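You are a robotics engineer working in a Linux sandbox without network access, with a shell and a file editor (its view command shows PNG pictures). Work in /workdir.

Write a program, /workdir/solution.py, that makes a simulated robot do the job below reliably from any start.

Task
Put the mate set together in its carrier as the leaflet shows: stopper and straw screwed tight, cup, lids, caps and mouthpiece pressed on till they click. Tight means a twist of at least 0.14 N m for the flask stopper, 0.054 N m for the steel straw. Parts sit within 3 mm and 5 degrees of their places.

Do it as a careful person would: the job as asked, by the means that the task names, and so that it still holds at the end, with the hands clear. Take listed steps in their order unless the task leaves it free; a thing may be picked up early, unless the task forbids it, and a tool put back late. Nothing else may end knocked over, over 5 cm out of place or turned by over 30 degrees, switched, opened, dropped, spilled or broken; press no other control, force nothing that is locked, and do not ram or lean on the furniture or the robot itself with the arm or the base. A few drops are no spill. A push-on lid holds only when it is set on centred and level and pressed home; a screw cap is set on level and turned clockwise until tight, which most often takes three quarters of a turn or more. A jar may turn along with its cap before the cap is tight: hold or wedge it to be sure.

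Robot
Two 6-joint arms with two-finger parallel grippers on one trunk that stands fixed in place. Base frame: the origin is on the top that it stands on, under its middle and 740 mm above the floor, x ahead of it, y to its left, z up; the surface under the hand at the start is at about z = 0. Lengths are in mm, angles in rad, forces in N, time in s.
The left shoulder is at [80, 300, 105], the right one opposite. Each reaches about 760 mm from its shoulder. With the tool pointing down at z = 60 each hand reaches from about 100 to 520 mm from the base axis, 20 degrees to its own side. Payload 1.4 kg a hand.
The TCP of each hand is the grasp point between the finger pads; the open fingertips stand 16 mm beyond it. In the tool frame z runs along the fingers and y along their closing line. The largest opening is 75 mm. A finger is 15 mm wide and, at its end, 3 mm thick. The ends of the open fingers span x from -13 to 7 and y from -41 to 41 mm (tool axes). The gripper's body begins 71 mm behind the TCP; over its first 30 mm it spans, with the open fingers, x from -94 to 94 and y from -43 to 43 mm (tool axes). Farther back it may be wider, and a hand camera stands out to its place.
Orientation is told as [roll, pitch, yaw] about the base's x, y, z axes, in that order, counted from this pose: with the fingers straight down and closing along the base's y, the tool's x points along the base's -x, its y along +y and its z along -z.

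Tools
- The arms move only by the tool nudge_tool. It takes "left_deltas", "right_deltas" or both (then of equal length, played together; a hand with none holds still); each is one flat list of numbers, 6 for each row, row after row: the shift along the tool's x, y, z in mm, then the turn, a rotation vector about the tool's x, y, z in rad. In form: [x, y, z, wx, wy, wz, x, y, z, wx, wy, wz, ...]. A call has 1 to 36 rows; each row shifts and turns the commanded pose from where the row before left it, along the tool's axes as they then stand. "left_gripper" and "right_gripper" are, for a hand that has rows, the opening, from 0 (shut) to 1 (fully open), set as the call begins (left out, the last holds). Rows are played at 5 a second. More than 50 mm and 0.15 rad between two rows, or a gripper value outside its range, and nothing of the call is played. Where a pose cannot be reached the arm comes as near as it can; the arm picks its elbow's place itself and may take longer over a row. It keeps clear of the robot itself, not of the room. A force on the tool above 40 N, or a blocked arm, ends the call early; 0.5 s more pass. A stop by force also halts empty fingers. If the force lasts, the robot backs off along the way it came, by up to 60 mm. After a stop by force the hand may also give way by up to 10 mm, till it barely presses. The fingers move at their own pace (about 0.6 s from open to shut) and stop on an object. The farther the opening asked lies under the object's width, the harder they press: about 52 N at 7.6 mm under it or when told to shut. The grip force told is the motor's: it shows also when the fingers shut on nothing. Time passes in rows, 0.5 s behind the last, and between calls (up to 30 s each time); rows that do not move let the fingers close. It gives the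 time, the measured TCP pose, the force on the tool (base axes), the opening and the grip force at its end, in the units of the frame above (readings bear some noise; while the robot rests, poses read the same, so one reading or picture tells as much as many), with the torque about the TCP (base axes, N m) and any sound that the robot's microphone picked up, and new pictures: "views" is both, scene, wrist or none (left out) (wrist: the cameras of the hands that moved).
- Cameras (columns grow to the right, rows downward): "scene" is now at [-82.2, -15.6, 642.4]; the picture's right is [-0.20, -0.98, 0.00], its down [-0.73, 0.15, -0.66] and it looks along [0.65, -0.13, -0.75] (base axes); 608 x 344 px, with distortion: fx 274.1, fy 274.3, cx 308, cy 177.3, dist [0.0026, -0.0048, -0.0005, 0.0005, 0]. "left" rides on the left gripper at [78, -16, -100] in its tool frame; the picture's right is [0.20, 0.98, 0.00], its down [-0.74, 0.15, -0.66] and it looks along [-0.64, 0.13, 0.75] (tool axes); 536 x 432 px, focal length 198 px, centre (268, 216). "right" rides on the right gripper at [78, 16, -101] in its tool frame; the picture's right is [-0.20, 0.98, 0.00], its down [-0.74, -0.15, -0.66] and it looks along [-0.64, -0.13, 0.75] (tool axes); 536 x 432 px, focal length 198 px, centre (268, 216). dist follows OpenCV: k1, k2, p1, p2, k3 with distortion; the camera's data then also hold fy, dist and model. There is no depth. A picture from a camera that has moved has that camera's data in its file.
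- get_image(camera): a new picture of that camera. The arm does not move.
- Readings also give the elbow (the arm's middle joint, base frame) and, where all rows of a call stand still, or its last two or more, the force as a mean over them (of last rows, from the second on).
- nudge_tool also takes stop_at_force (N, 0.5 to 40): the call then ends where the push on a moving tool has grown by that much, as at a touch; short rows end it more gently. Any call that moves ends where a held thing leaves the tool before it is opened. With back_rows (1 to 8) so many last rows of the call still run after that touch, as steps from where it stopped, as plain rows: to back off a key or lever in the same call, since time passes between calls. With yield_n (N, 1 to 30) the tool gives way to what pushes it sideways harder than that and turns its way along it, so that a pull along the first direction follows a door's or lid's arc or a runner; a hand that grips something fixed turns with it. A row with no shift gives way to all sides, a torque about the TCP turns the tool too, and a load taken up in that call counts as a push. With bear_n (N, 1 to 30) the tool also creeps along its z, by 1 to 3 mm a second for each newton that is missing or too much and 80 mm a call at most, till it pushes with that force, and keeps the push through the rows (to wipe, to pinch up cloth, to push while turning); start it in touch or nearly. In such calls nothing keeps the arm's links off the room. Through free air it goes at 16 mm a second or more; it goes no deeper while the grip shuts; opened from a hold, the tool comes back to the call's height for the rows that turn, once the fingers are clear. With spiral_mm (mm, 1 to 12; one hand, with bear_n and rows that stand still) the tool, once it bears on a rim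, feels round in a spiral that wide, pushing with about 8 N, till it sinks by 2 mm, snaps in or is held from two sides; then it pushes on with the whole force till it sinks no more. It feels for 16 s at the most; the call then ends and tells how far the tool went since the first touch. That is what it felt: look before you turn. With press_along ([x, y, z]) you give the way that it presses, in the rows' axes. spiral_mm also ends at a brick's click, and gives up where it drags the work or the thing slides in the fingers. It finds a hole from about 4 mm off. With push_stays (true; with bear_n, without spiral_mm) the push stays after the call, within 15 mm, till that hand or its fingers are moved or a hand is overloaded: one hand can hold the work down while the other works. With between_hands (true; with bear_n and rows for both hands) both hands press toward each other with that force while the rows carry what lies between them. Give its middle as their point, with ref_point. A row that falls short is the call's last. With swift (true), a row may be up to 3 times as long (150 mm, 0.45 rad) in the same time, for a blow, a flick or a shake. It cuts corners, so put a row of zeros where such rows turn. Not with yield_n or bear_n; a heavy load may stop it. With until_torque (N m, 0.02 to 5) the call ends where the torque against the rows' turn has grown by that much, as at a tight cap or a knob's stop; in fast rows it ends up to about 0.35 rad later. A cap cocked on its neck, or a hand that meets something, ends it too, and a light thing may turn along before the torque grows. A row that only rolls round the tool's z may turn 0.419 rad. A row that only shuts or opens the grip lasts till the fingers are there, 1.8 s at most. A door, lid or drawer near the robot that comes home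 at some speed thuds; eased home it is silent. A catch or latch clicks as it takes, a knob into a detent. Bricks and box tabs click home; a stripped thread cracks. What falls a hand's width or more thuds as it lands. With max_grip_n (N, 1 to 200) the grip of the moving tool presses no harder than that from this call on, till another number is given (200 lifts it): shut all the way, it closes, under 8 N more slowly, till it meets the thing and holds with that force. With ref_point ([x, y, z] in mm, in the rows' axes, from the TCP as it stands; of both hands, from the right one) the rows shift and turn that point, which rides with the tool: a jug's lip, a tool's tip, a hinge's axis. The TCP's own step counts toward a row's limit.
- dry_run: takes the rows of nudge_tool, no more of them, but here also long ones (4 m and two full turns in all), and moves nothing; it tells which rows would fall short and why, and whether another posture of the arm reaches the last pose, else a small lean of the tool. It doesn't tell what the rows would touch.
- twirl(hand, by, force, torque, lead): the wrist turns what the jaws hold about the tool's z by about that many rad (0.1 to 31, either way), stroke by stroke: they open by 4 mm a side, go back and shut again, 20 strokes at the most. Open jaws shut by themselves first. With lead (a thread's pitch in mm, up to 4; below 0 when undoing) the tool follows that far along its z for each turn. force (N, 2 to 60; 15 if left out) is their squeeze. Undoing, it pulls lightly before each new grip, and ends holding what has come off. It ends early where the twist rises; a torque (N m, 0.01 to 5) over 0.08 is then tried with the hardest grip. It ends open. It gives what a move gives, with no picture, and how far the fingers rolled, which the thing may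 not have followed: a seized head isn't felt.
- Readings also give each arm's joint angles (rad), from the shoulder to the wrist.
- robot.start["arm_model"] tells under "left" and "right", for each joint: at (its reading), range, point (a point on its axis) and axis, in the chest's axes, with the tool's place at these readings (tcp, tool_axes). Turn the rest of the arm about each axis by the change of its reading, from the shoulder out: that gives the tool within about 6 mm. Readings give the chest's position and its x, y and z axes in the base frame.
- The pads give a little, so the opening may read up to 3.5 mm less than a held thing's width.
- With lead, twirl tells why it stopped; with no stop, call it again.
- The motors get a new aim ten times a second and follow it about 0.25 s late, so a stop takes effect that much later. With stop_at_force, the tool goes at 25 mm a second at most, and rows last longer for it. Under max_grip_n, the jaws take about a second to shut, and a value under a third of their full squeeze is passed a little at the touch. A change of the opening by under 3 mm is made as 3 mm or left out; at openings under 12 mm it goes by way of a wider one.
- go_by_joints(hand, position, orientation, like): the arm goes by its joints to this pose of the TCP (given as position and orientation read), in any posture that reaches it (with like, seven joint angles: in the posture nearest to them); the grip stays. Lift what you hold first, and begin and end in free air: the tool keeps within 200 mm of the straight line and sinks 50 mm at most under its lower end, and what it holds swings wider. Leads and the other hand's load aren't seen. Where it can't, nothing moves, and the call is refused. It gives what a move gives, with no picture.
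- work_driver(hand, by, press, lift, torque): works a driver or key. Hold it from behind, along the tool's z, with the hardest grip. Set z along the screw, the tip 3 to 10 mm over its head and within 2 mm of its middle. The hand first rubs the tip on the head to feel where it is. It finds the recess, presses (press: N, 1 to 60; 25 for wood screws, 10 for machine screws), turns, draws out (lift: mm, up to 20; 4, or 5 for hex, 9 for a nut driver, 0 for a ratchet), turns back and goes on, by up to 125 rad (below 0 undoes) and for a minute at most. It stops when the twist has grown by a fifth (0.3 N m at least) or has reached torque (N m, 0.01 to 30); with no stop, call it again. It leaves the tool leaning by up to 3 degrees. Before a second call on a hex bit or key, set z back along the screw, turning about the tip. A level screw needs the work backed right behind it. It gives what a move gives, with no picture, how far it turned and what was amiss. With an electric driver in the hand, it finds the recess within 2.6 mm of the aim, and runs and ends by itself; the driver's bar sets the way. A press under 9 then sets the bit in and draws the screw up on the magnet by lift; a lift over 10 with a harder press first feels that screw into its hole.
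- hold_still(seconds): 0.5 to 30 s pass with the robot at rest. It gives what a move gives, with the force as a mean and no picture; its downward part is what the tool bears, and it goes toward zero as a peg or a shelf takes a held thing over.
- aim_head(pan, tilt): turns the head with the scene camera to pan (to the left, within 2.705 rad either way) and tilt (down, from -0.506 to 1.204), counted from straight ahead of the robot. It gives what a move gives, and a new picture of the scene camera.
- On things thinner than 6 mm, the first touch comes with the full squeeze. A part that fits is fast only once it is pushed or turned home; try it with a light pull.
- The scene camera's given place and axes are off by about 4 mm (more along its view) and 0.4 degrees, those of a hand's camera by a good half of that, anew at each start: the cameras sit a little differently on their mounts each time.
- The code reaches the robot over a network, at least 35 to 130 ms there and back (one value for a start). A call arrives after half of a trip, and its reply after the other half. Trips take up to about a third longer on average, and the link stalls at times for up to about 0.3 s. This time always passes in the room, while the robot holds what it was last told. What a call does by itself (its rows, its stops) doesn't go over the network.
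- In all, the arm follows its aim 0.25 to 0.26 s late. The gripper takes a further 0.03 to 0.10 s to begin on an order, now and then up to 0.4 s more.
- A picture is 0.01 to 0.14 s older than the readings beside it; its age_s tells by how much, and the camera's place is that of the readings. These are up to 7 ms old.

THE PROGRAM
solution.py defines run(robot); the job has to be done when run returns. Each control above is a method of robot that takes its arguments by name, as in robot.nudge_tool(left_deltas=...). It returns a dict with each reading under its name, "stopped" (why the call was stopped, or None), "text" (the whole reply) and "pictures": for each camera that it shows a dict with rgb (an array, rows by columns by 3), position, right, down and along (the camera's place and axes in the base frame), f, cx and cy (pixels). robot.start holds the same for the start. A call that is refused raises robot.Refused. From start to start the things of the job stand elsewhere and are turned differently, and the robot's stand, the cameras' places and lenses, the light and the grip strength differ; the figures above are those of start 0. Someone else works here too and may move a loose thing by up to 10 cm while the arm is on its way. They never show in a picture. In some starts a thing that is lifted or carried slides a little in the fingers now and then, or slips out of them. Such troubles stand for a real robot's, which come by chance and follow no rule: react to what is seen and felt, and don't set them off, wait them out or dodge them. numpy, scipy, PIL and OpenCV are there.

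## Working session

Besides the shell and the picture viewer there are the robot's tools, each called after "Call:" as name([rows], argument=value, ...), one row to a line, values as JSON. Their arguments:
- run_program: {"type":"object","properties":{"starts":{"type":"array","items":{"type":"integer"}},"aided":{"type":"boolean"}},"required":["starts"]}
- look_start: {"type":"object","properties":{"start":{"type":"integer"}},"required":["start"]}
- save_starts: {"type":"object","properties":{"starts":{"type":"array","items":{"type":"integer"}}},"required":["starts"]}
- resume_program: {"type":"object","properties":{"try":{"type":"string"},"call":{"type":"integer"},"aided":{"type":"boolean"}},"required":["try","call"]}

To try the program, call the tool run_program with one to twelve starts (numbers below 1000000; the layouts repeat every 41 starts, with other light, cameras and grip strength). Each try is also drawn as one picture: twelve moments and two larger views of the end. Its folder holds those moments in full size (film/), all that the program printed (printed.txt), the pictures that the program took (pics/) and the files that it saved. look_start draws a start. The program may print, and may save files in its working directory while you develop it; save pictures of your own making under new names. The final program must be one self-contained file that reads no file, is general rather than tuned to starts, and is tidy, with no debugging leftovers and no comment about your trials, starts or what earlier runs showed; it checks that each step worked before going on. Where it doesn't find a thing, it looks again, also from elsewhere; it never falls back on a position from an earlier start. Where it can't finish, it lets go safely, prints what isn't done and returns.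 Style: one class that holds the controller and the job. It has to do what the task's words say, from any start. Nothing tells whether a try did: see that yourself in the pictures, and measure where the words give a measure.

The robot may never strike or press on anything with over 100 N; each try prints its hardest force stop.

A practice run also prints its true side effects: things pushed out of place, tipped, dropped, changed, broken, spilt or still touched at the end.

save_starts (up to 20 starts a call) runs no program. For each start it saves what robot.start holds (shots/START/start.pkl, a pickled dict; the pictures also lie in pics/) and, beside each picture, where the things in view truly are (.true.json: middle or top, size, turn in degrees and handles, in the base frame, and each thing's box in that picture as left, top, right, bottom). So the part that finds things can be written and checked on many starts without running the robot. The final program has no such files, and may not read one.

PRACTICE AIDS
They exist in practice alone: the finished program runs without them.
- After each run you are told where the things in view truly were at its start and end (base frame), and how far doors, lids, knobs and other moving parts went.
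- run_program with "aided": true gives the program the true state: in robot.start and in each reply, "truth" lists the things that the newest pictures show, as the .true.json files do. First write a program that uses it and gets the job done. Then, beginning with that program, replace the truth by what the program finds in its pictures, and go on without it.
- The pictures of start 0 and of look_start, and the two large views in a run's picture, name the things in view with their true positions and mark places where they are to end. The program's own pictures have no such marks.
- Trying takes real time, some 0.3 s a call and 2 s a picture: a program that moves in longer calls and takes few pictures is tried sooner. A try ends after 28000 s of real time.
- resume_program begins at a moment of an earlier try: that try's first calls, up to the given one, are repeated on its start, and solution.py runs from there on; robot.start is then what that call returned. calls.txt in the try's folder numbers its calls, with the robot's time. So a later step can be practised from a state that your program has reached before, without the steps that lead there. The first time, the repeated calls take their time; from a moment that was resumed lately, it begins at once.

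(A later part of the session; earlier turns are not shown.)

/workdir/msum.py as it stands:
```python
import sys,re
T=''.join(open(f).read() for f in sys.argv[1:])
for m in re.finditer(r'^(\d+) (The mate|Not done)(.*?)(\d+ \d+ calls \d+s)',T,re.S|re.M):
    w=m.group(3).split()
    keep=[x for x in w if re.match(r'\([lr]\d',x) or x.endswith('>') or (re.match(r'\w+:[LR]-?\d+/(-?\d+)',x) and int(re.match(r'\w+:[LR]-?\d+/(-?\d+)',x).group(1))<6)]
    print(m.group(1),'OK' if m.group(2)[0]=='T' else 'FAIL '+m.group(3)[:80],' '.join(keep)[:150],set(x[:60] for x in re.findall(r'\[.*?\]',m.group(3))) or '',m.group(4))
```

```bash
cd /workdir && cat src/60_handling.py
```

```text
    # ------------------------------------------------------------------------------------------------------ handling

    def look(self, *hands, views=None):
        """Updates the estimate from the hands' cameras; gives, for each thing, the best support that it found."""
        self.views, support = views or self.snap(*hands), {}
        for view in self.views:
            for name, fit in self.observe(view).items():
                support[name] = max(support.get(name, 0), fit.support)
        return support

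    def grasp_frame(self, name, pose):
        """The tool frame, at the yaw and tilt of the pose, that grips a part; the yaw follows one that lies."""
        t, pinch = self.where(name), self.pinch[name]
        return tool_frame(pinching(pinch, t, pose[3] + lying(t) * wrapped(bearing_of(t[:3, 2]) + pinch.skew - pose[3], np.pi), pose[4]))

    def reach(self, hand, name, pose):
        """Brings the open fingers down round a part."""
        self.park(OTHER[hand])
        hover = self.raised(hand, pose, self.lift_of(name) + 3)
        self.travel(hand, hover, self.spread_for(name))
        self.loosen_stack(name)
        clear = frame((self.top_over_pinch(name, self.where(name)) + 12) * UP)
        for _ in range(2):
            if self.look(hand).get(name, 1) < SEEN + 0.15 * (not upright(self.where(name))):
                (self.fallen if name in self.strayed else self.missed).add(name)
                self.strayed.add(name)
                raise RuntimeError(f"the {name} is not where it was")
            if self.recheck(self.views):
                raise RuntimeError("a thing was moved")
            self.settle(hand, clear @ self.grasp_frame(name, hover), within=1.2, tries=2)
        if not self.move(hand, frame(5 * UP) @ self.grasp_frame(name, pose), stride=8):
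            raise RuntimeError(f"the {hand} hand was stopped at the {name}")
        self.look(hand)
        self.settle(hand, self.grasp_frame(name, pose), PINCH * UP, within=0.7, tries=3)

    def grips(self, hand, name):
        return -self.pinch[name].give < self.opening[hand] - self.pinch[name].width < 2.5

    def grip(self, name, leg):
        """Closes the fingers on a part, which from then on moves with the hand."""
        hand = leg.hand
        self.reach(hand, name, leg.pick)
        self.look(hand)
        self.set_fingers(hand, 0, max_grip_n=PARTS[name].squeeze)
        if not self.grips(hand, name):
            self.fallen.add(name)
            raise RuntimeError(f"the fingers missed the {name}")
        parent, t = self.things[name].parent, self.where(name)
        depth = PARTS[name].depth if parent == PARTS[name].base else {"straw": 22.0, "mouthpiece": 8.0}.get(name, 0.0) * (parent == "holder")
        back = resting_place(parent, np.linalg.inv(self.where(parent)) @ t, depth)
        self.way_back = SimpleNamespace(hand=hand, place=leg.pick, goal=back)
        t[:3, 3] -= self.where(hand)[:3, 1] * to_local(self.where(hand), to_world(t, self.pinch[name].point))[1]
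        self.put(name, t, [0.7, 0.7, 1, 0.012, 0.012, 0.05 * (name == "filter")], hand)

    def pick(self, name, leg):
        """Grips a part and lifts it."""
        self.grip(name, leg)
        self.move(leg.hand, frame(LIFT * UP) @ self.where(leg.hand), stride=12)
        if not self.check_load(name, [leg.hand]) and upright(self.where(name)):
            raise RuntimeError(f"the {name} does not show in the fingers")

    def check_load(self, name, cameras):
        """Makes sure that the first of these hands still has a part, and sees how it has slid; tells whether it shows."""
        hand, thing, best = cameras[0], self.things[name], SimpleNamespace(score=-9)
        self.views = self.snap(*cameras)
        if not self.grips(hand, name):
            raise RuntimeError(f"the {name} slipped out of the fingers")
        for view in self.views:
            self.observe(view, without=name)
        mean, cov, local = self.mean, self.cov, thing.local
        fall = self.top_over_pinch(name, self.where(name)) * self.where(hand)[2, :3]
        traces = [self.visible_trace(view, name, np.linalg.inv(self.lens(view)) @ self.where(name)) for view in self.views]
        counts = np.array([len(trace.at) if trace else 0 for trace in traces])
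        for slip in SLIPS:
            if best.score < 0.9 - slip.doubt:
                self.mean, self.cov = mean, cov.copy()
                thing.local = frame(PINCH * UP, spin(1, slip.turn)) @ frame(-PINCH * UP - slip.drop * fall) @ local
                self.loosen(name, self.slip_spread(name, slip.slide, slip.swing))
                fits = [self.observe(view, [name]).get(name) for view in self.views]
                shares = [fit.support * min(1.15 * fit.count / (count + 1), 1) if fit else 0 for fit, count in zip(fits, counts)]
                score = np.average(shares, weights=np.sqrt(counts) + 1e-6) - slip.doubt
                if score > best.score:
                    best = SimpleNamespace(score=score, support=max(shares), state=(self.mean, self.cov, thing.local))
        self.mean, self.cov, thing.local = best.state
        for view in self.views:
            self.pin(view)
        return best.support > 0.5

    def seat_of(self, goal, height=0.0):
        return self.where(goal.base) @ frame(height * UP) @ goal.seat

    def place_of(self, name):
        """The frame of a part when it and all under it sit exactly in their places."""
        return self.place_of(PARTS[name].base) @ PARTS[name].seat if name in PARTS else self.where(name)

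    def offset(self, name, goal):
        """How far a part is from a seat, in the axes of the seat's base, and how far it leans from it."""
        t = np.linalg.inv(self.where(goal.base)) @ self.where(name)
        return (t - goal.seat)[:3, 3], np.arccos(min(t[:3, 2] @ goal.seat[:3, 2], 1))

    def carrying_frame(self, name, leg, height):
        """The tool frame, at about the leg's yaw, that holds the part at this height over the leg's goal."""
        t, grip = self.seat_of(leg.goal, height), np.linalg.inv(self.where(name)) @ self.where(leg.hand)
        wanted = t[:3, :3].T @ tool_frame(leg.place)[:3, :3] @ grip[:3, :3].T
        turn = np.arctan2(wanted[1, 0] - wanted[0, 1], wanted[0, 0] + wanted[1, 1])
        return t @ standing(0, 0, np.pi * round(turn / np.pi) if name == "filter" else turn) @ grip

    def watch(self, name, leg):
        """Brings the free hand's camera to see the mouth of a seat from the side; tells whether it can."""
        hand, target = OTHER[leg.hand], self.seat_of(leg.goal, leg.goal.depth)[:3, 3]
        prisms = (self.obstacles() + self.arm_prisms(leg.hand, margin=30)
                  + self.arm_prisms(leg.hand, self.carrying_frame(name, leg, 0), WIDEST, 30))
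        poses, lenses = self.viewpoints(hand, target, prisms, 130, 330, 0.2, 0.8)
        across = unit((self.where(leg.hand) @ MOUNTS[leg.hand])[:3, 3] - target)
        merits = -np.linalg.norm(lenses - target, axis=1) / 120 - np.abs(unit(lenses - target) @ across) ** 2
        solids = self.robot_solids(hand)
        marks = np.r_[target + (SHAPES[name].radius + 2) * CIRCLE, target + [[0, 0, 15], [0, 0, 30]]]
        best = np.argsort(-merits)[:25]
        shown = [1 - self.hidden(solids, lenses[k], marks, [name]).mean() for k in best]
        for k in best[np.argsort(-merits[best] - 3 * np.array(shown))][:3]:
            if self.passes(hand, poses[k]) and self.attempt(self.travel, hand, poses[k], WIDEST):
                return True
        return False

    def line_up(self, name, leg, cameras):
        """Brings the held part to just above its goal, centred and level."""
        hand, depth = leg.hand, leg.goal.depth
        entry = self.entry_of(name, leg.goal) - 8
        for height in [entry] + [depth + 3.5] * 4:
            foot = to_local(self.where(hand), self.where(name)[:3, 3])
            self.settle(hand, self.carrying_frame(name, leg, height), foot, 0.45 if depth else 2)
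            shown = self.check_load(name, cameras)
            place, lean = self.offset(name, leg.goal)
            if shown and np.linalg.norm(place[:2]) < (0.55 if depth else 3) and lean < 1.2 * DEG and height < depth + 8:
                break

    def lower(self, name, leg):
        """Lowers the held part straight down till it rests on something, and bears on it lightly."""
        hand, goal, top = leg.hand, leg.goal, self.where(leg.hand)
        self.lag[hand] += joint_angles(hand, self.aim[hand]) - joint_angles(hand, self.command_for(hand, top))
        start, end = self.offset(name, goal)[0][2], goal.rest - (2 if goal.depth else 12)
        for height in np.linspace(start, end, int((start - end) / 6) + 2)[1:]:
            self.move(hand, frame((height - start) * UP) @ top, stride=2.5)
            if not self.grips(hand, name):
                raise RuntimeError(f"the {name} slipped out of the fingers")
            if self.offset(name, goal)[0][2] > height + 4.5:
                break
        self.move(hand, frame((self.offset(name, goal)[0][2] - start) * UP) @ top, push=3, stride=4)

    def deliver(self, name, leg):
        """Carries the held part to its goal and lowers it till it rests there; gives the cameras that see it."""
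        hand, goal, cameras = leg.hand, leg.goal, [leg.hand]
        self.park(OTHER[hand])
        self.travel(hand, pose_of(self.carrying_frame(name, leg, self.entry_of(name, goal))))
        for attempt in range(6):
            if goal.depth and self.watch(name, leg):
                cameras = [hand, OTHER[hand]]
            self.loosen_stack(goal.base)
            self.check_load(name, cameras)
            if self.recheck(self.views):
                raise RuntimeError("a thing was moved")
            if name == "filter" and attempt:
                self.orient(name, self.views)
            if self.room(hand, self.carrying_frame(name, leg, 8), self.pinch[name].width, self.obstacles(without=[goal.base])) < 0:
                raise self.cramped(f"no room for the hand with the {name}")
            self.line_up(name, leg, cameras)
            self.lower(name, leg)
            if not goal.depth:
                return cameras
            self.loosen_stack(goal.base)
            self.check_load(name, cameras)
            if self.offset(name, goal)[0][2] < goal.rest + min(0.6 * (goal.depth - goal.rest), 5):
                return cameras
            self.draw_back(name, leg)
        raise RuntimeError(f"the {name} does not go into its place")

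    def draw_back(self, name, leg):
        """Lifts the held part off a goal that did not take it; it may have swung in the fingers."""
        self.move(leg.hand, self.carrying_frame(name, leg, self.entry_of(name, leg.goal)), stride=8)
        self.loosen(name, self.slip_spread(name, 1, 0.04))

    def let_go(self, hand, name, base, t=None):
        """Opens the fingers round a part, which from then on moves with the base, and draws the hand up."""
        self.put(name, self.where(name) if t is None else t, [0.8, 0.8, 1.5, 0.02, 0.02, 0.05 * (name == "filter")], base)
        self.lag[hand] = np.zeros(6)
        self.move(hand, self.where(hand))
        self.loosen_stack(base)
        self.set_fingers(hand, self.spread_for(name))
        self.rise(hand, self.lift_of(name))

    def set_down(self, name, leg):
        """Stands the held part at a goal where it stays loose."""
        cameras = self.deliver(name, leg)
        self.let_go(leg.hand, name, leg.goal.base)
        if leg.goal.base is None and leg.goal.seat[2, 2] < 0.999:
            self.fallen.add(name)
        self.look(*cameras)

    def press(self, name, leg, cameras=None):
        """Presses the held part home, harder and harder till it clicks; a hand too weak there leaves it on its seat."""
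        hand, goal = leg.hand, leg.goal
        self.sounds.clear()
        for _ in range(3):
            cameras = cameras or self.deliver(name, leg)
            most = np.clip(self.strength(hand, self.carrying_frame(name, leg, 0)), 6, FIRMEST)
            for push in np.linspace(6, most, int(most / 3)):
                height = max(self.offset(name, goal)[0][2] - 1.5, 0)
                if "snap" in self.sounds or not self.move(hand, self.carrying_frame(name, leg, height), push=push, stride=6):
                    break
            self.move(hand, self.carrying_frame(name, leg, 0), stride=8)
            if "snap" in self.sounds:
                self.fastened.add(name)
            if name in self.fastened or push < FIRMEST:
                self.let_go(hand, name, goal.base, self.seat_of(goal) if name in self.fastened else None)
                self.look(*cameras)
                return
            self.draw_back(name, leg)
            cameras = None
        raise RuntimeError(f"the {name} does not click")

    def press_anew(self, name):
        """Presses home a part that rests on its seat, with the strongest grip."""
        hand, pose = self.best_grip(name)
        leg = SimpleNamespace(hand=hand, pick=pose, place=pose, goal=PARTS[name])
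        self.grip(name, leg)
        self.press(name, leg, [hand])
        if name not in self.fastened:
            raise RuntimeError(f"the {name} does not click")

    def straighten(self):
        """Makes sure that the straw stands upright in the slot, and stands it up by its mouthpiece if it leans."""
        name = "mouthpiece"
        for _ in range(5):
            self.loosen_stack(name)
            self.look_around(name, to_world(self.where("straw"), 80 * UP), 2)
            if np.linalg.norm((self.where(name) - self.place_of(name))[:2, 3]) < 3.5:
                return
            hand, pose = self.best_grip(name)
            self.reach(hand, name, pose)
            self.set_fingers(hand, 0, max_grip_n=PARTS[name].squeeze)
            self.move(hand, tool_frame(pinching(self.pinch[name], self.place_of(name), *pose[3:])), stride=2, rest=3)
            self.put("filter", self.place_of("filter"), [0.5, 0.5, 0.3, 0, 0, 0.05], "carrier")
            self.set_fingers(hand, self.spread_for(name))
            self.rise(hand, self.lift_of(name))
        raise RuntimeError("the straw leans")

    def stroke(self, hand, axis, start, turn, push, **options):
        """Turns the tool clockwise from the frame start about the z axis of a frame, pushing down.

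        Gives its last frame, or None if it was stopped by the twist.
        """
        share = np.linspace(0, 1, int(abs(turn) / 0.11) + 3)[1:]
        aims = axis @ frame(np.zeros((len(share), 3)), spin(2, -turn * share)) @ np.linalg.inv(axis) @ start
        if self.command(hand, self.command_for(hand, aims, push), **options):
            return aims[-1]
        if "until_torque" not in options:
            raise RuntimeError(f"the {hand} hand was stopped in a turn")
        return None

    def swing(self, hand, name, pose, **options):
        """Swings the open fingers round a part to the yaw of the pose."""
        turn = wrapped(pose_of(self.where(hand))[3] - pose[3])
        return self.stroke(hand, self.where(name), self.grasp_frame(name, pose + [0, 0, 0, turn, 0]), turn, 0, **options)

    def start_thread(self, name, leg):
        """Sets the held part into its thread and turns it as far as the hand can."""
        hand = leg.hand
        cameras = self.deliver(name, leg)
        axis, start = self.seat_of(leg.goal), self.carrying_frame(name, leg, leg.goal.rest)
        turns = np.arange(1, 13) * 0.1
        arc = axis @ frame(np.zeros((len(turns), 3)), spin(2, -turns)) @ np.linalg.inv(axis) @ start
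        prisms = self.obstacles(hand, without=[leg.goal.base])
        free = np.minimum(*(self.room(hand, frame(z * UP) @ arc, self.spread_for(name), prisms) for z in (0, self.lift_of(name)))) > 3
        turn = 0.1 * np.cumprod(free).sum()
        if turn:
            self.move(hand, self.stroke(hand, axis, start, turn, 3))
        self.fastened.add(name)
        self.let_go(hand, name, leg.goal.base, self.seat_of(leg.goal, self.offset(name, leg.goal)[0][2]))
        self.look(*cameras)

    def hold(self, hand, name, pose):
        """Grips a thing from the side, at the height, yaw and tilt of the pose."""
        self.travel(hand, pose_of(tool_frame(pose) @ frame(-55 * UP)), WIDEST)
        self.look(hand)
        t = self.where(name)
        t = tool_frame(np.r_[to_world(t, [0, 0, pose[2] - t[2, 3]]), pose[3:]])
        self.settle(hand, t @ frame(-50 * UP), within=1.0, tries=2)
        self.move(hand, t, stride=10)
        self.set_fingers(hand, 0, max_grip_n=45)
        return t

    def screw(self, name):
        """Turns a part that stands in its thread till it is tight, the flask held by the other hand where that can reach."""
        part, sweep = PARTS[name], self.best_sweep(name)
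        hand = sweep.hand
        self.reach(hand, name, sweep.entry)
        holding = None if sweep.hold is None else self.hold(OTHER[hand], part.base, sweep.hold)
        try:
            self.tighten(name, sweep, wedged=part.base == "flask" and holding is None)
        finally:
            if holding is not None:
                self.set_fingers(OTHER[hand], WIDEST)
                self.move(OTHER[hand], holding @ frame(-55 * UP), stride=12)
        self.swing(hand, name, sweep.entry)
        self.rise(hand, self.lift_of(name))
        self.loosen_stack(name)
        self.look(hand)

    def tighten(self, name, sweep, wedged):
        """Turns a part stroke by stroke till the twist has twice been well over what it must be.

        A wedged base is pressed onto its floor, so that it turns along only when the part is tight: that hides the twist,
        so the part is turned for more than a full turn after it is seen to be down.  The straw is turned upright.
        """
        part, hand, twists, lefts = PARTS[name], sweep.hand, [], []
        self.swing(hand, name, sweep.start)
        self.swing(hand, name, sweep.start - [0, 0, 0, sweep.turn, 0], rest=4)
        idle = self.reading[hand + "_wrist_torque"][2]
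        for count in range(int(40 / sweep.turn)):
            self.swing(hand, name, sweep.start)
            if count % 3 == 2 or name == "straw":
                self.loosen(name, [0, 0, 0.6, 0, 0, 0])
                self.loosen_stack(name)
                self.look(hand)
            lefts.append(self.offset(name, part)[0][2])
            if abs((self.where(hand) - self.grasp_frame(name, sweep.start))[2, 3]) > 2.5:
                self.settle(hand, self.grasp_frame(name, sweep.start), PINCH * UP, within=1.5)
            self.move(hand, self.grasp_frame(name, sweep.start), opening=0, max_grip_n=part.squeeze, rest=5)
            if not self.grips(hand, name):
                raise RuntimeError(f"the fingers missed the {name}")
            if name == "straw":
                self.put("filter", self.place_of("filter"), [0.3, 0.3, 0.3, 0, 0, 0.05], "carrier")
            axis, near = self.seat_of(part, lefts[-1]), lefts[-1] < 2
            start = tool_frame(pinching(part.pinch, axis, *sweep.start[3:]))
            if wedged:
                end = self.stroke(hand, axis, start, sweep.turn, sweep.push if near else 8, rest=2)
            else:
                end = self.stroke(hand, axis, start, sweep.turn, 3, rest=4, until_torque=2.2 * part.twist)
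            twists.append(near * (2 * part.twist if end is None else self.reading[hand + "_wrist_torque"][2] - idle))
            if end is not None:
                self.move(hand, end, stride=10)
            self.set_fingers(hand, self.spread_for(name))
            self.things[name].local[2, 3] -= np.clip(lefts[-1], 0, part.pitch * sweep.turn / (2 * np.pi))
            if np.sum(np.less(lefts, 1)) * sweep.turn > 7 if wedged else count and min(twists[-2:]) > 1.4 * part.twist:
                return
        if wedged or np.mean(twists[-4:]) < part.twist:
            raise RuntimeError(f"the {name} does not get tight")
```

```bash
cd /workdir && cat src/80_job.py; cat build.py; cat dv.py
```

```text
    # ------------------------------------------------------------------------------------------------------- the job

    def sits(self, name, play=0.0):
        """Whether a part is seen to be on its base, at its seat or up to the play above it."""
        if self.lost(name) or self.things[name].parent != PARTS[name].base:
            return False
        place, lean = self.offset(name, PARTS[name])
        return np.linalg.norm(place - np.clip(place[2], 0, play) * UP) < 2.8 and lean < 4 * DEG

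    def take(self, name, planner):
        """Picks up a part for the leg that the planner gives."""
        if name == "filter" and upright(self.where(name)):
            self.orient(name, self.look_around(name, to_world(self.where(name), 22 * UP), 4))
        leg = planner(name)
        if not leg:
            (self.fallen if name in self.strayed else self.strayed).add(name)
            raise self.cramped(f"no way to bring the {name} to its place")
        self.pick(name, leg)
        return leg

    def stage(self, name):
        """Moves a part aside early if the parts before it, once in the carrier, would bar the way to it."""
        if name in self.fallen:
            self.find(name)
        later = self.foreseen(name)
        leg = upright(self.where(name)) and later.plan(name)
        least = leg.merit + 5 if leg else -50
        if least < 10 and upright(self.where(name)) and self.relay(name, later, least):
            self.find(name)
            self.set_down(name, self.take(name, lambda name: self.relay(name, self.foreseen(name), least - 3)))

    def assemble(self, name):
        """Brings a part to its seat, makes it fast and checks that it sits there."""
        part = PARTS[name]
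        for _ in range(6):
            self.find(name)
            if name in self.fastened or self.sits(name, part.rest * (part.fit == "push")):
                break
            leg = self.take(name, self.plan)
            {"loose": self.set_down, "push": self.press, "screw": self.start_thread}[part.fit if leg.goal is part else "loose"](name, leg)
            if leg.goal is part:
                break
        if part.fit == "screw" and name in self.fastened:
            self.screw(name)
        if part.fit == "push" and name not in self.fastened and self.sits(name, part.rest):
            self.press_anew(name)
        if not self.sits(name) or (part.fit != "loose" and name not in self.fastened):
            raise RuntimeError(f"the {name} does not sit in its place")
        self.left.remove(name)
        self.caution = CAUTION

    def attempt(self, action, *arguments):
        """Tells whether an action went through, and notes why if it did not."""
        try:
            action(*arguments)
            return True
        except (RuntimeError, LookupError, ValueError, self.robot.Refused) as setback:
            self.reason = setback
            return False

    def unload(self, hand):
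        """Puts the part that a hand holds back where it came from, or else somewhere on the table."""
        name = self.held(hand)
        for leg in [self.way_back] * 2 + self.ways_down(hand, name)[:3]:
            if not self.grips(hand, name) or self.attempt(self.set_down, name, leg):
                break
            self.move(hand, frame(30 * UP) @ self.where(hand), stride=10)
        if self.held(hand):
            if self.grips(hand, name):
                self.move(hand, frame(-outline_of(name, self.where(name))[:, 2].min() * UP) @ self.where(hand), stride=8, stop_at_force=8)
            goals = [goal for goal in (PARTS[name], self.way_back.goal)
                     if goal.base and np.linalg.norm(self.offset(name, goal)[0][:2]) < 8]
            if goals:
                self.put(name, self.seat_of(goals[0], goals[0].rest), [1, 1, 3, 0.03, 0.03, 0], goals[0].base)
            else:
                self.stand(name, standing(*self.where(name)[:2, 3]))
            self.fallen.add(name)

    def recover(self):
        """Empties the hands safely and takes them up."""
        for hand in sorted(HANDS, key=lambda hand: self.held(hand) is not None):
            if self.held(hand):
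                self.unload(hand)
            if self.reading[hand + "_gripper_force"] > 3:
                self.set_fingers(hand, min(self.opening[hand] + 16, WIDEST))
            self.rise(hand, np.clip(270 - self.where(hand)[2, 3], 5, 70))

    def persist(self, action, *arguments):
        """Tries an action up to three times, with the hands emptied after each setback; tells whether it went through."""
        for _ in range(3):
            if self.attempt(action, *arguments):
                return True
            self.attempt(self.recover)
        return False

    def run(self):
        """Does the steps in their order; a part that fails is tried again after the others of its step."""
        self.persist(self.survey)
        for name in [name for step in STEPS[1:] for name in step if name in self.things]:
            self.persist(self.stage, name)
        for step in STEPS:
            for name in step * 3:
                if name in self.left:
                    self.persist(self.assemble, name)
            if set(step) & set(self.left) - self.fastened:
                break
        if "mouthpiece" not in self.left and not self.persist(self.straighten):
            self.left.append("filter")
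        report = f"Not done: {', '.join(self.left)} ({self.reason})." if self.left else "The mate set is put together."
        for hand in HANDS:
            self.attempt(self.park, hand)
        print(report)


def run(robot):
    MateSetJob(robot).run()
import glob
s=''.join(open(f).read() for f in sorted(glob.glob('/workdir/src/*.py')))
open('/workdir/job.py','w').write(s)
"""dev harness: logging, checkpoints, truth comparison"""
import os,resource,traceback,builtins
from devjob import *
from replay import draw
def log(*a):
    with open('log.txt','a') as f: print(*a,file=f)
class Tap:
    def __init__(s,robot): s._r=robot;s.start=robot.start;s.Refused=robot.Refused;s.n=0;s.truth={};s.note(robot.start);s.wait=0
    def note(s,r):
        for t in r.get('truth',[]):
            if t['name'] in TRUE: s.truth[TRUE[t['name']]]=t
    def __getattr__(s,name):
        def f(**k):
            t0=time.time();r=getattr(s._r,name)(**k);s.wait+=time.time()-t0;s.n+=1;s.note(r);s.last=r
            with open('replies.txt','a') as f: print(s.n,name,{a:(b if not a.endswith('deltas') else len(b)//6) for a,b in k.items()},'|',' ; '.join('%s %s'%(a,b) for a,b in r.items() if a not in('text','pictures','truth') and not a.startswith(('chest','head','left joints','right joints'))),file=f)
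            if 'out of reach' in r['text']: log('   ',s.n,'out of reach:',re.search('.{0,80}out of reach.{0,160}',r['text']).group(0))
            x={a:b for a,b in r.items() if not a.startswith(('left_','right_','chest','head','left joints','right joints')) and a not in('t','text','pictures','truth','stops so far') and b}
            if x: log('   ',s.n,'!!',r['stopped'] or x)
            return r
        return f
SKIP=('tour','look_around','search','obstacles','survey','snap','robot','views','reading','t0','F','rng')
class Dev(MateSetJob):
    shots=0;quiet=False;push=0
    def __init__(s,robot):
        super().__init__(Tap(robot));s.t0=time.time()
    def save(s,tag):
        pickle.dump(({k:v for k,v in s.__dict__.items() if k not in SKIP},s.robot.n,s.robot.truth),open('ck_%d.pkl'%s.robot.n,'wb'));log('CK',tag,'call',s.robot.n,'%.0fs wait %.0f cpu %.0f t %.0f rss %d'%(time.time()-s.t0,s.robot.wait,time.process_time(),s.reading['t'],resource.getrusage(0).ru_maxrss/1000))
    def load(s,path):
        d,s.robot.n,T=pickle.load(open(path,'rb'));s.__dict__.update(d);s.robot.truth={**T,**s.robot.truth};s.take_reading(s.robot.start)
    def view_from(s,camera,picture):
        v=super().view_from(camera,picture);v.raw={k:(cv2.imencode('.png',x)[1] if k=='rgb' else x) for k,x in picture.items()};return v
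    def orient(s,name,views):
        y=heading(s.where(name))/DEG;r=super().orient(name,views);log('   ',s.robot.n,'orient %d views %.0f -> %.0f'%(len(views),y,heading(s.where(name))/DEG),s.yaws(name))
    def lower(s,name,leg):
        super().lower(name,leg);s.tell(name,'lowered '+s.force(leg.hand))
    def observe(s,view,names=None,without=None):
        if names and names[0] in PARTS and s.things[names[0]].parent in HANDS: return super().observe(view,names)
        pickle.dump(({k:v for k,v in s.__dict__.items() if k not in SKIP},view.raw,s.robot.truth),open('s%04d_%s.pkl'%(s.robot.n,view.camera),'wb'))
        F=super().observe(view,names,without);s.shots+=1;s.F=F
        im=np.ascontiguousarray(draw(view,[f for f in F.values()],1));cv2.imwrite('o%04d_%s.jpg'%(s.robot.n,view.camera),im[...,::-1],[1,90])
        with open('fits.txt','a') as f: print(s.robot.n,view.camera,' '.join('%s:%d/%.2f/%.1f'%(n,f.count,f.support,f.surprise)+'!'*int(not f.good) for n,f in F.items()),file=f)
        return F
    def settle(s,h,t,point=(0,0,0),within=0.6,tries=4):
        n=s.robot.n;m=super().settle(h,t,point,within,tries)
        log('   ',s.robot.n,'settle',s.robot.n-n,'calls miss %.2f'%m,'lag',(s.lag[h]*1e3).round(0))
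        return m
    def yaws(s,*names): return ' '.join('%s yaw %.0f z %.0f tilt %s xy %s'%(n,t['yaw'],t['foot_top_z'][0],t['tilt'],t['centre'][:2]) for n in names if n in s.robot.truth for t in [s.robot.truth[n]])
    def true_off(s,name):
        T=s.robot.truth;b=PARTS[name].base
        if name in T and b in T:
            tb=frame(T[b]['centre'][:2]+[T[b]['foot_top_z'][0]],spin(2,T[b]['yaw']*DEG))@PARTS[name].seat
            return 'true %s dz %.1f tilt %s'%((np.array(T[name]['centre'][:2])-tb[:2,3]).round(0),T[name]['foot_top_z'][0]-tb[2,3],T[name]['tilt'])
        return ''
    def tell(s,name,tag=''):
        p,l=s.offset(name,PARTS[name])
        log('   ',s.robot.n,name,tag,'off',p.round(1),'lean %.1f'%(l/DEG),s.true_off(name))
    def force(s,h): r=s.reading;return 'F%s T%s op %.1f g %.0f'%(np.array(r[h+'_ft_force']).round(0),np.array(r[h+'_wrist_torque']),r[h+'_opening'],r[h+'_gripper_force'])
    def errors(s):
        T=s.robot.truth
        return ' '.join('%s:%.0f'%(n,np.linalg.norm(to_world(s.where(n),[0,0,SHAPES[n].height/2*(n in PARTS)])[:2]-T[n]['centre'][:2])) if n in s.things else n+':NONE' for n in T if n not in s.things or np.linalg.norm(to_world(s.where(n),[0,0,SHAPES[n].height/2*(n in PARTS)])[:2]-T[n]['centre'][:2])>6)
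    def search(s,name,views):
        log(s.robot.n,'SEARCH',name,s.yaws(name));super().search(name,views);log('   ',s.robot.n,'found',name,s.errors())
    def candidates(s,name,views,around=None,count=3):
        c=super().candidates(name,views,around,count);T=s.robot.truth.get(name)
        with open('cands.txt','a') as f: print(s.robot.n,name,len(views),around is not None,' '.join('%.2f/%.0f'%(x,np.linalg.norm(t[:2,3]-T['centre'][:2]) if T else -1) for x,t in c),file=f)
        return c
    def identify(s,name,views,around):
        s.ev=[];super().identify(name,views,around);log('   ',s.robot.n,'identify',name,len(views),'views',sorted(s.ev,reverse=True)[:3],'lost' if s.lost(name) else '',s.yaws(name))
    def evidence(s,name,views,t):
        e=super().evidence(name,views,t);s.ev.append((round(e),round(np.arccos(t[2,2].clip(-1,1))/DEG),round(bearing_of(t[:3,2])/DEG)));return e
    def survey(s):
        super().survey();log('survey',s.errors());s.save('survey')
    def assemble(s,name):
        log(s.robot.n,'ASSEMBLE',name)
        try: super().assemble(name)
        except Exception as e:
            log(s.robot.n,'SETBACK',name,':',e,'|',s.errors(),'| missed',s.missed);raise
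        s.tell(name,'DONE');s.save(name)
    def plan(s,name):
        t0=time.process_time();leg=super().plan(name)
        if not leg: log('   ',s.robot.n,'plan NONE');return None
        log('   ',s.robot.n,'plan',leg.hand,'merit %.1f'%leg.merit,leg.pick,leg.place,leg.goal.base,'%.1fs'%(time.process_time()-t0));return leg
    def pick(s,name,leg):
        super().pick(name,leg);log('   ',s.robot.n,'picked',s.force(leg.hand),s.yaws(name),'pinch',to_local(s.where(name),to_world(s.where(leg.hand),PINCH*UP)).round(1))
    def line_up(s,name,leg,cameras):
        super().line_up(name,leg,cameras);s.tell(name,'lined up %d cams'%len(cameras))
    def deliver(s,name,leg):
        r=super().deliver(name,leg);s.tell(name,'delivered');return r
    def stand(s,name,t):
        if name in s.things: log('   ',s.robot.n,'relocated',name,'by %.0f'%np.linalg.norm((s.where(name)-t)[:2,3]),s.yaws(name),t[:2,3])
        super().stand(name,t)
    def stroke(s,hand,axis,start,turn,push,**o):
        r=super().stroke(hand,axis,start,turn,push,**o)
        if not s.quiet: log('   ',s.robot.n,'stroke %.1f push %.0f'%(turn,push),s.force(hand),'z %.1f'%s.where(hand)[2,3],'lean %.1f/%s'%(np.arccos(s.where('straw')[2,2].clip(-1,1))/DEG,s.robot.truth.get('straw',{}).get('tilt')))
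        return r
    def slip_spread(s,name,slide,swing):
        return super().slip_spread(name,slide,swing)
    def check_load(s,name,cameras):
        g=np.linalg.inv(s.where(cameras[0]))@s.where(name)
        try: ok=super().check_load(name,cameras)
        except RuntimeError: log('   ',s.robot.n,'LOST',name,s.yaws(name));raise
        d=np.linalg.inv(s.where(cameras[0])@g)@s.where(name);T=s.robot.truth.get(name);t=s.where(name)
        c=to_world(t,[0,0,SHAPES[name].height/2]);e=np.r_[c[:2]-T['centre'][:2],c[2]-np.mean(T['foot_top_z'])]
        lean=np.arccos(np.clip(t[2,2],-1,1))/DEG
        if np.linalg.norm(d[:3,3])>3 or np.linalg.norm(rotation_vector(d[:3,:3]))>.04 or abs(T['tilt']-lean)>2.5: log('   ',s.robot.n,'SLIP?',name,0,'moved',d[:3,3].round(1),'turn %.1f'%(np.linalg.norm(rotation_vector(d[:3,:3]))/DEG),'err',e.round(1),'lean %.1f true %s'%(lean,T['tilt']))
        if not ok: log('   ',s.robot.n,'unshown',name)
        return ok
    def travel(s,hand,goal,opening=None):
        super().travel(hand,goal,opening)
        with open('sag.txt','a') as f: print(hand,(s.held(hand) or '-').replace(' ','_'),*s.joints[hand].round(4),*(joint_angles(hand,s.aim[hand])-s.joints[hand]).round(4),*(s.where(hand)[:3,3]-goal[:3]).round(1),file=f)
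    def press(s,name,leg,cameras=None):
        try: super().press(name,leg,cameras)
        finally: log('   ',s.robot.n,'PRESSED' if name in s.fastened else 'UNPRESSED',name,'push %.0f'%s.push)
    def move(s,hand,t,push=0.0,**o):
        if push: s.push=push
        return super().move(hand,t,push,**o)
    def stage(s,name):
        n=s.robot.n;super().stage(name)
        if s.robot.n>n: log(s.robot.n,'STAGED',name);s.save('stage')
    def straighten(s):
        log('   ',s.robot.n,'STRAIGHT?',s.yaws('straw'));super().straighten();log('   ',s.robot.n,'straight',(s.where('mouthpiece')-s.place_of('mouthpiece'))[:2,3].round(1),s.yaws('straw'))
    def attempt(s,action,*a):
        r=super().attempt(action,*a)
        if not r and not isinstance(s.reason,RuntimeError): log('BUG',''.join(traceback.format_exception(s.reason))[-900:])
        if not r and action.__name__ not in('assemble','plan'): log(s.robot.n,'FAILED',action.__name__,s.reason)
        return r
    def swing(s,*a,**k):
        s.quiet=True
        try: return super().swing(*a,**k)
        finally: s.quiet=False
    def recover(s):
        super().recover();s.save('recover')
def go(robot,ck=None,f=None):
    J=Dev(robot)
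    if ck: J.load(ck);J.survey=lambda:None
    try: (f or Dev.run)(J)
    except Exception: log(traceback.format_exc());print(traceback.format_exc()[-250:])
    log('END',J.errors(),'| left',J.left,'|',' '.join('%s t%s'%(n,t['tilt']) for n,t in J.robot.truth.items() if t['tilt']>1));J.save('end')
def from_view(robot,path):
    J=Dev(robot);d,raw,T=pickle.load(open(path,'rb'));J.__dict__.update(d);J.robot.n=int(path.split('/')[-1][1:5]);J.robot.truth={**T,**J.robot.truth};J.take_reading(J.robot.start);return J
```

```bash
cd /workdir && for i in $(seq 56); do [ -f o3.txt ] && break; sleep 10; done; ls o3.txt; grep -c "put together" o1.txt o2.txt; grep "Not done" o1.txt o2.txt | cut -c1-200; awk 'length>125' job.py | wc -l; awk 'length>120' job.py | wc -l
```

```text
o3.txt
o1.txt:21
o2.txt:20
70
112
```

```bash
cd /workdir && python msum.py o1.txt o2.txt | tail -15 | cut -c1-200; ls runs | tail -3; diff -r src src_ctx15
```

```text
26 OK (r2.0) (l1.6h)  244 2268 calls 8s
27 OK (l2.0) (r1.6h)  253 2486 calls 8s
28 OK (l2.0) (r1.0h)  261 2557 calls 7s
29 OK (r2.0) (r1.6h)  249 2352 calls 12s
30 OK (r2.0) (l0.8h) scu:L7/5  246 2288 calls 6s
31 OK (l1.8) (l1.6h)  253 2479 calls 8s
32 OK (r2.0) (r1.0h)  246 2233 calls 8s
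33 OK (l2.0) (l1.6h)  257 2512 calls 8s
34 OK yca:R8/3> (r2.0) (r1.0h)  270 2568 calls 13s
35 OK mcu:R7/12> (l2.0) (r1.6h)  266 2542 calls 9s
36 OK (l2.0) (r1.6h) {'[no way to bring the yerba tin to its place]'} 271 2776 calls 10s
37 OK (r2.0) (l0.8h) scu:L7/5 gca:L6/12>  268 2524 calls 10s
38 OK (l2.0) (r1.6h)  259 2548 calls 7s
39 OK (l2.0) (r1.6h)  264 2670 calls 10s
40 OK (r2.0) (r1.6h) gli:L2/14> gca:L2/14>  286 2775 calls 14s
036_start98
036_start99
037_start88
diff -r src/10_geometry.py src_ctx15/10_geometry.py
243c243
<     obstacle for side in HANDS.values() for obstacle in (prism(60, 300 * side, 160, 74), prism(60, 300 * side, 30, 16, 38, 102))]
---
>     obstacle for side in HANDS.values() for obstacle in (prism(60, 300 * side, 160, 58), prism(60, 300 * side, 20, 0, 38, 102))]
```

```bash
cd /workdir && python msum.py o1.txt o2.txt | grep -E "\{|NOT|Not" | cut -c1-200; cp -r src /tmp/src_new; cp src_ctx15/10_geometry.py src/; python build.py; python mock.py 36 | cut -c1-250 | tail -4; cp /tmp/src_new/10_geometry.py src/; python build.py;  python mock.py 36 | cut -c1-250 | tail -4
```

```text
17 OK mcu:R0/4> (l2.0) (r1.2h) {'[no way to bring the mate cup to its place]'} 273 2643 calls 11s
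36 OK (l2.0) (r1.6h) {'[no way to bring the yerba tin to its place]'} 271 2776 calls 10s
36 The mate set is put together.
    sti:R3/14 [no way to bring the yerba tin to its place] [no way to bring the yerba tin to its place] [no way to bring the yerba tin to its place] ffl:L4/10 yti:L6/13 ffi:R4/13 mcu:L3/13 sst:L5/12 (l2.0) sst:R5/14 (r1.6h) yli:R2/14 gli:L5/13 scu:L6
36 The mate set is put together.
    sti:R3/14 [no way to bring the yerba tin to its place] [no way to bring the yerba tin to its place] [no way to bring the yerba tin to its place] ffl:L4/10 yti:L6/13 ffi:R4/13 mcu:L3/13 sst:R6/12 (l2.0) sst:R5/14 (r1.6h) yli:R2/14 gli:L5/13 scu:L6
```

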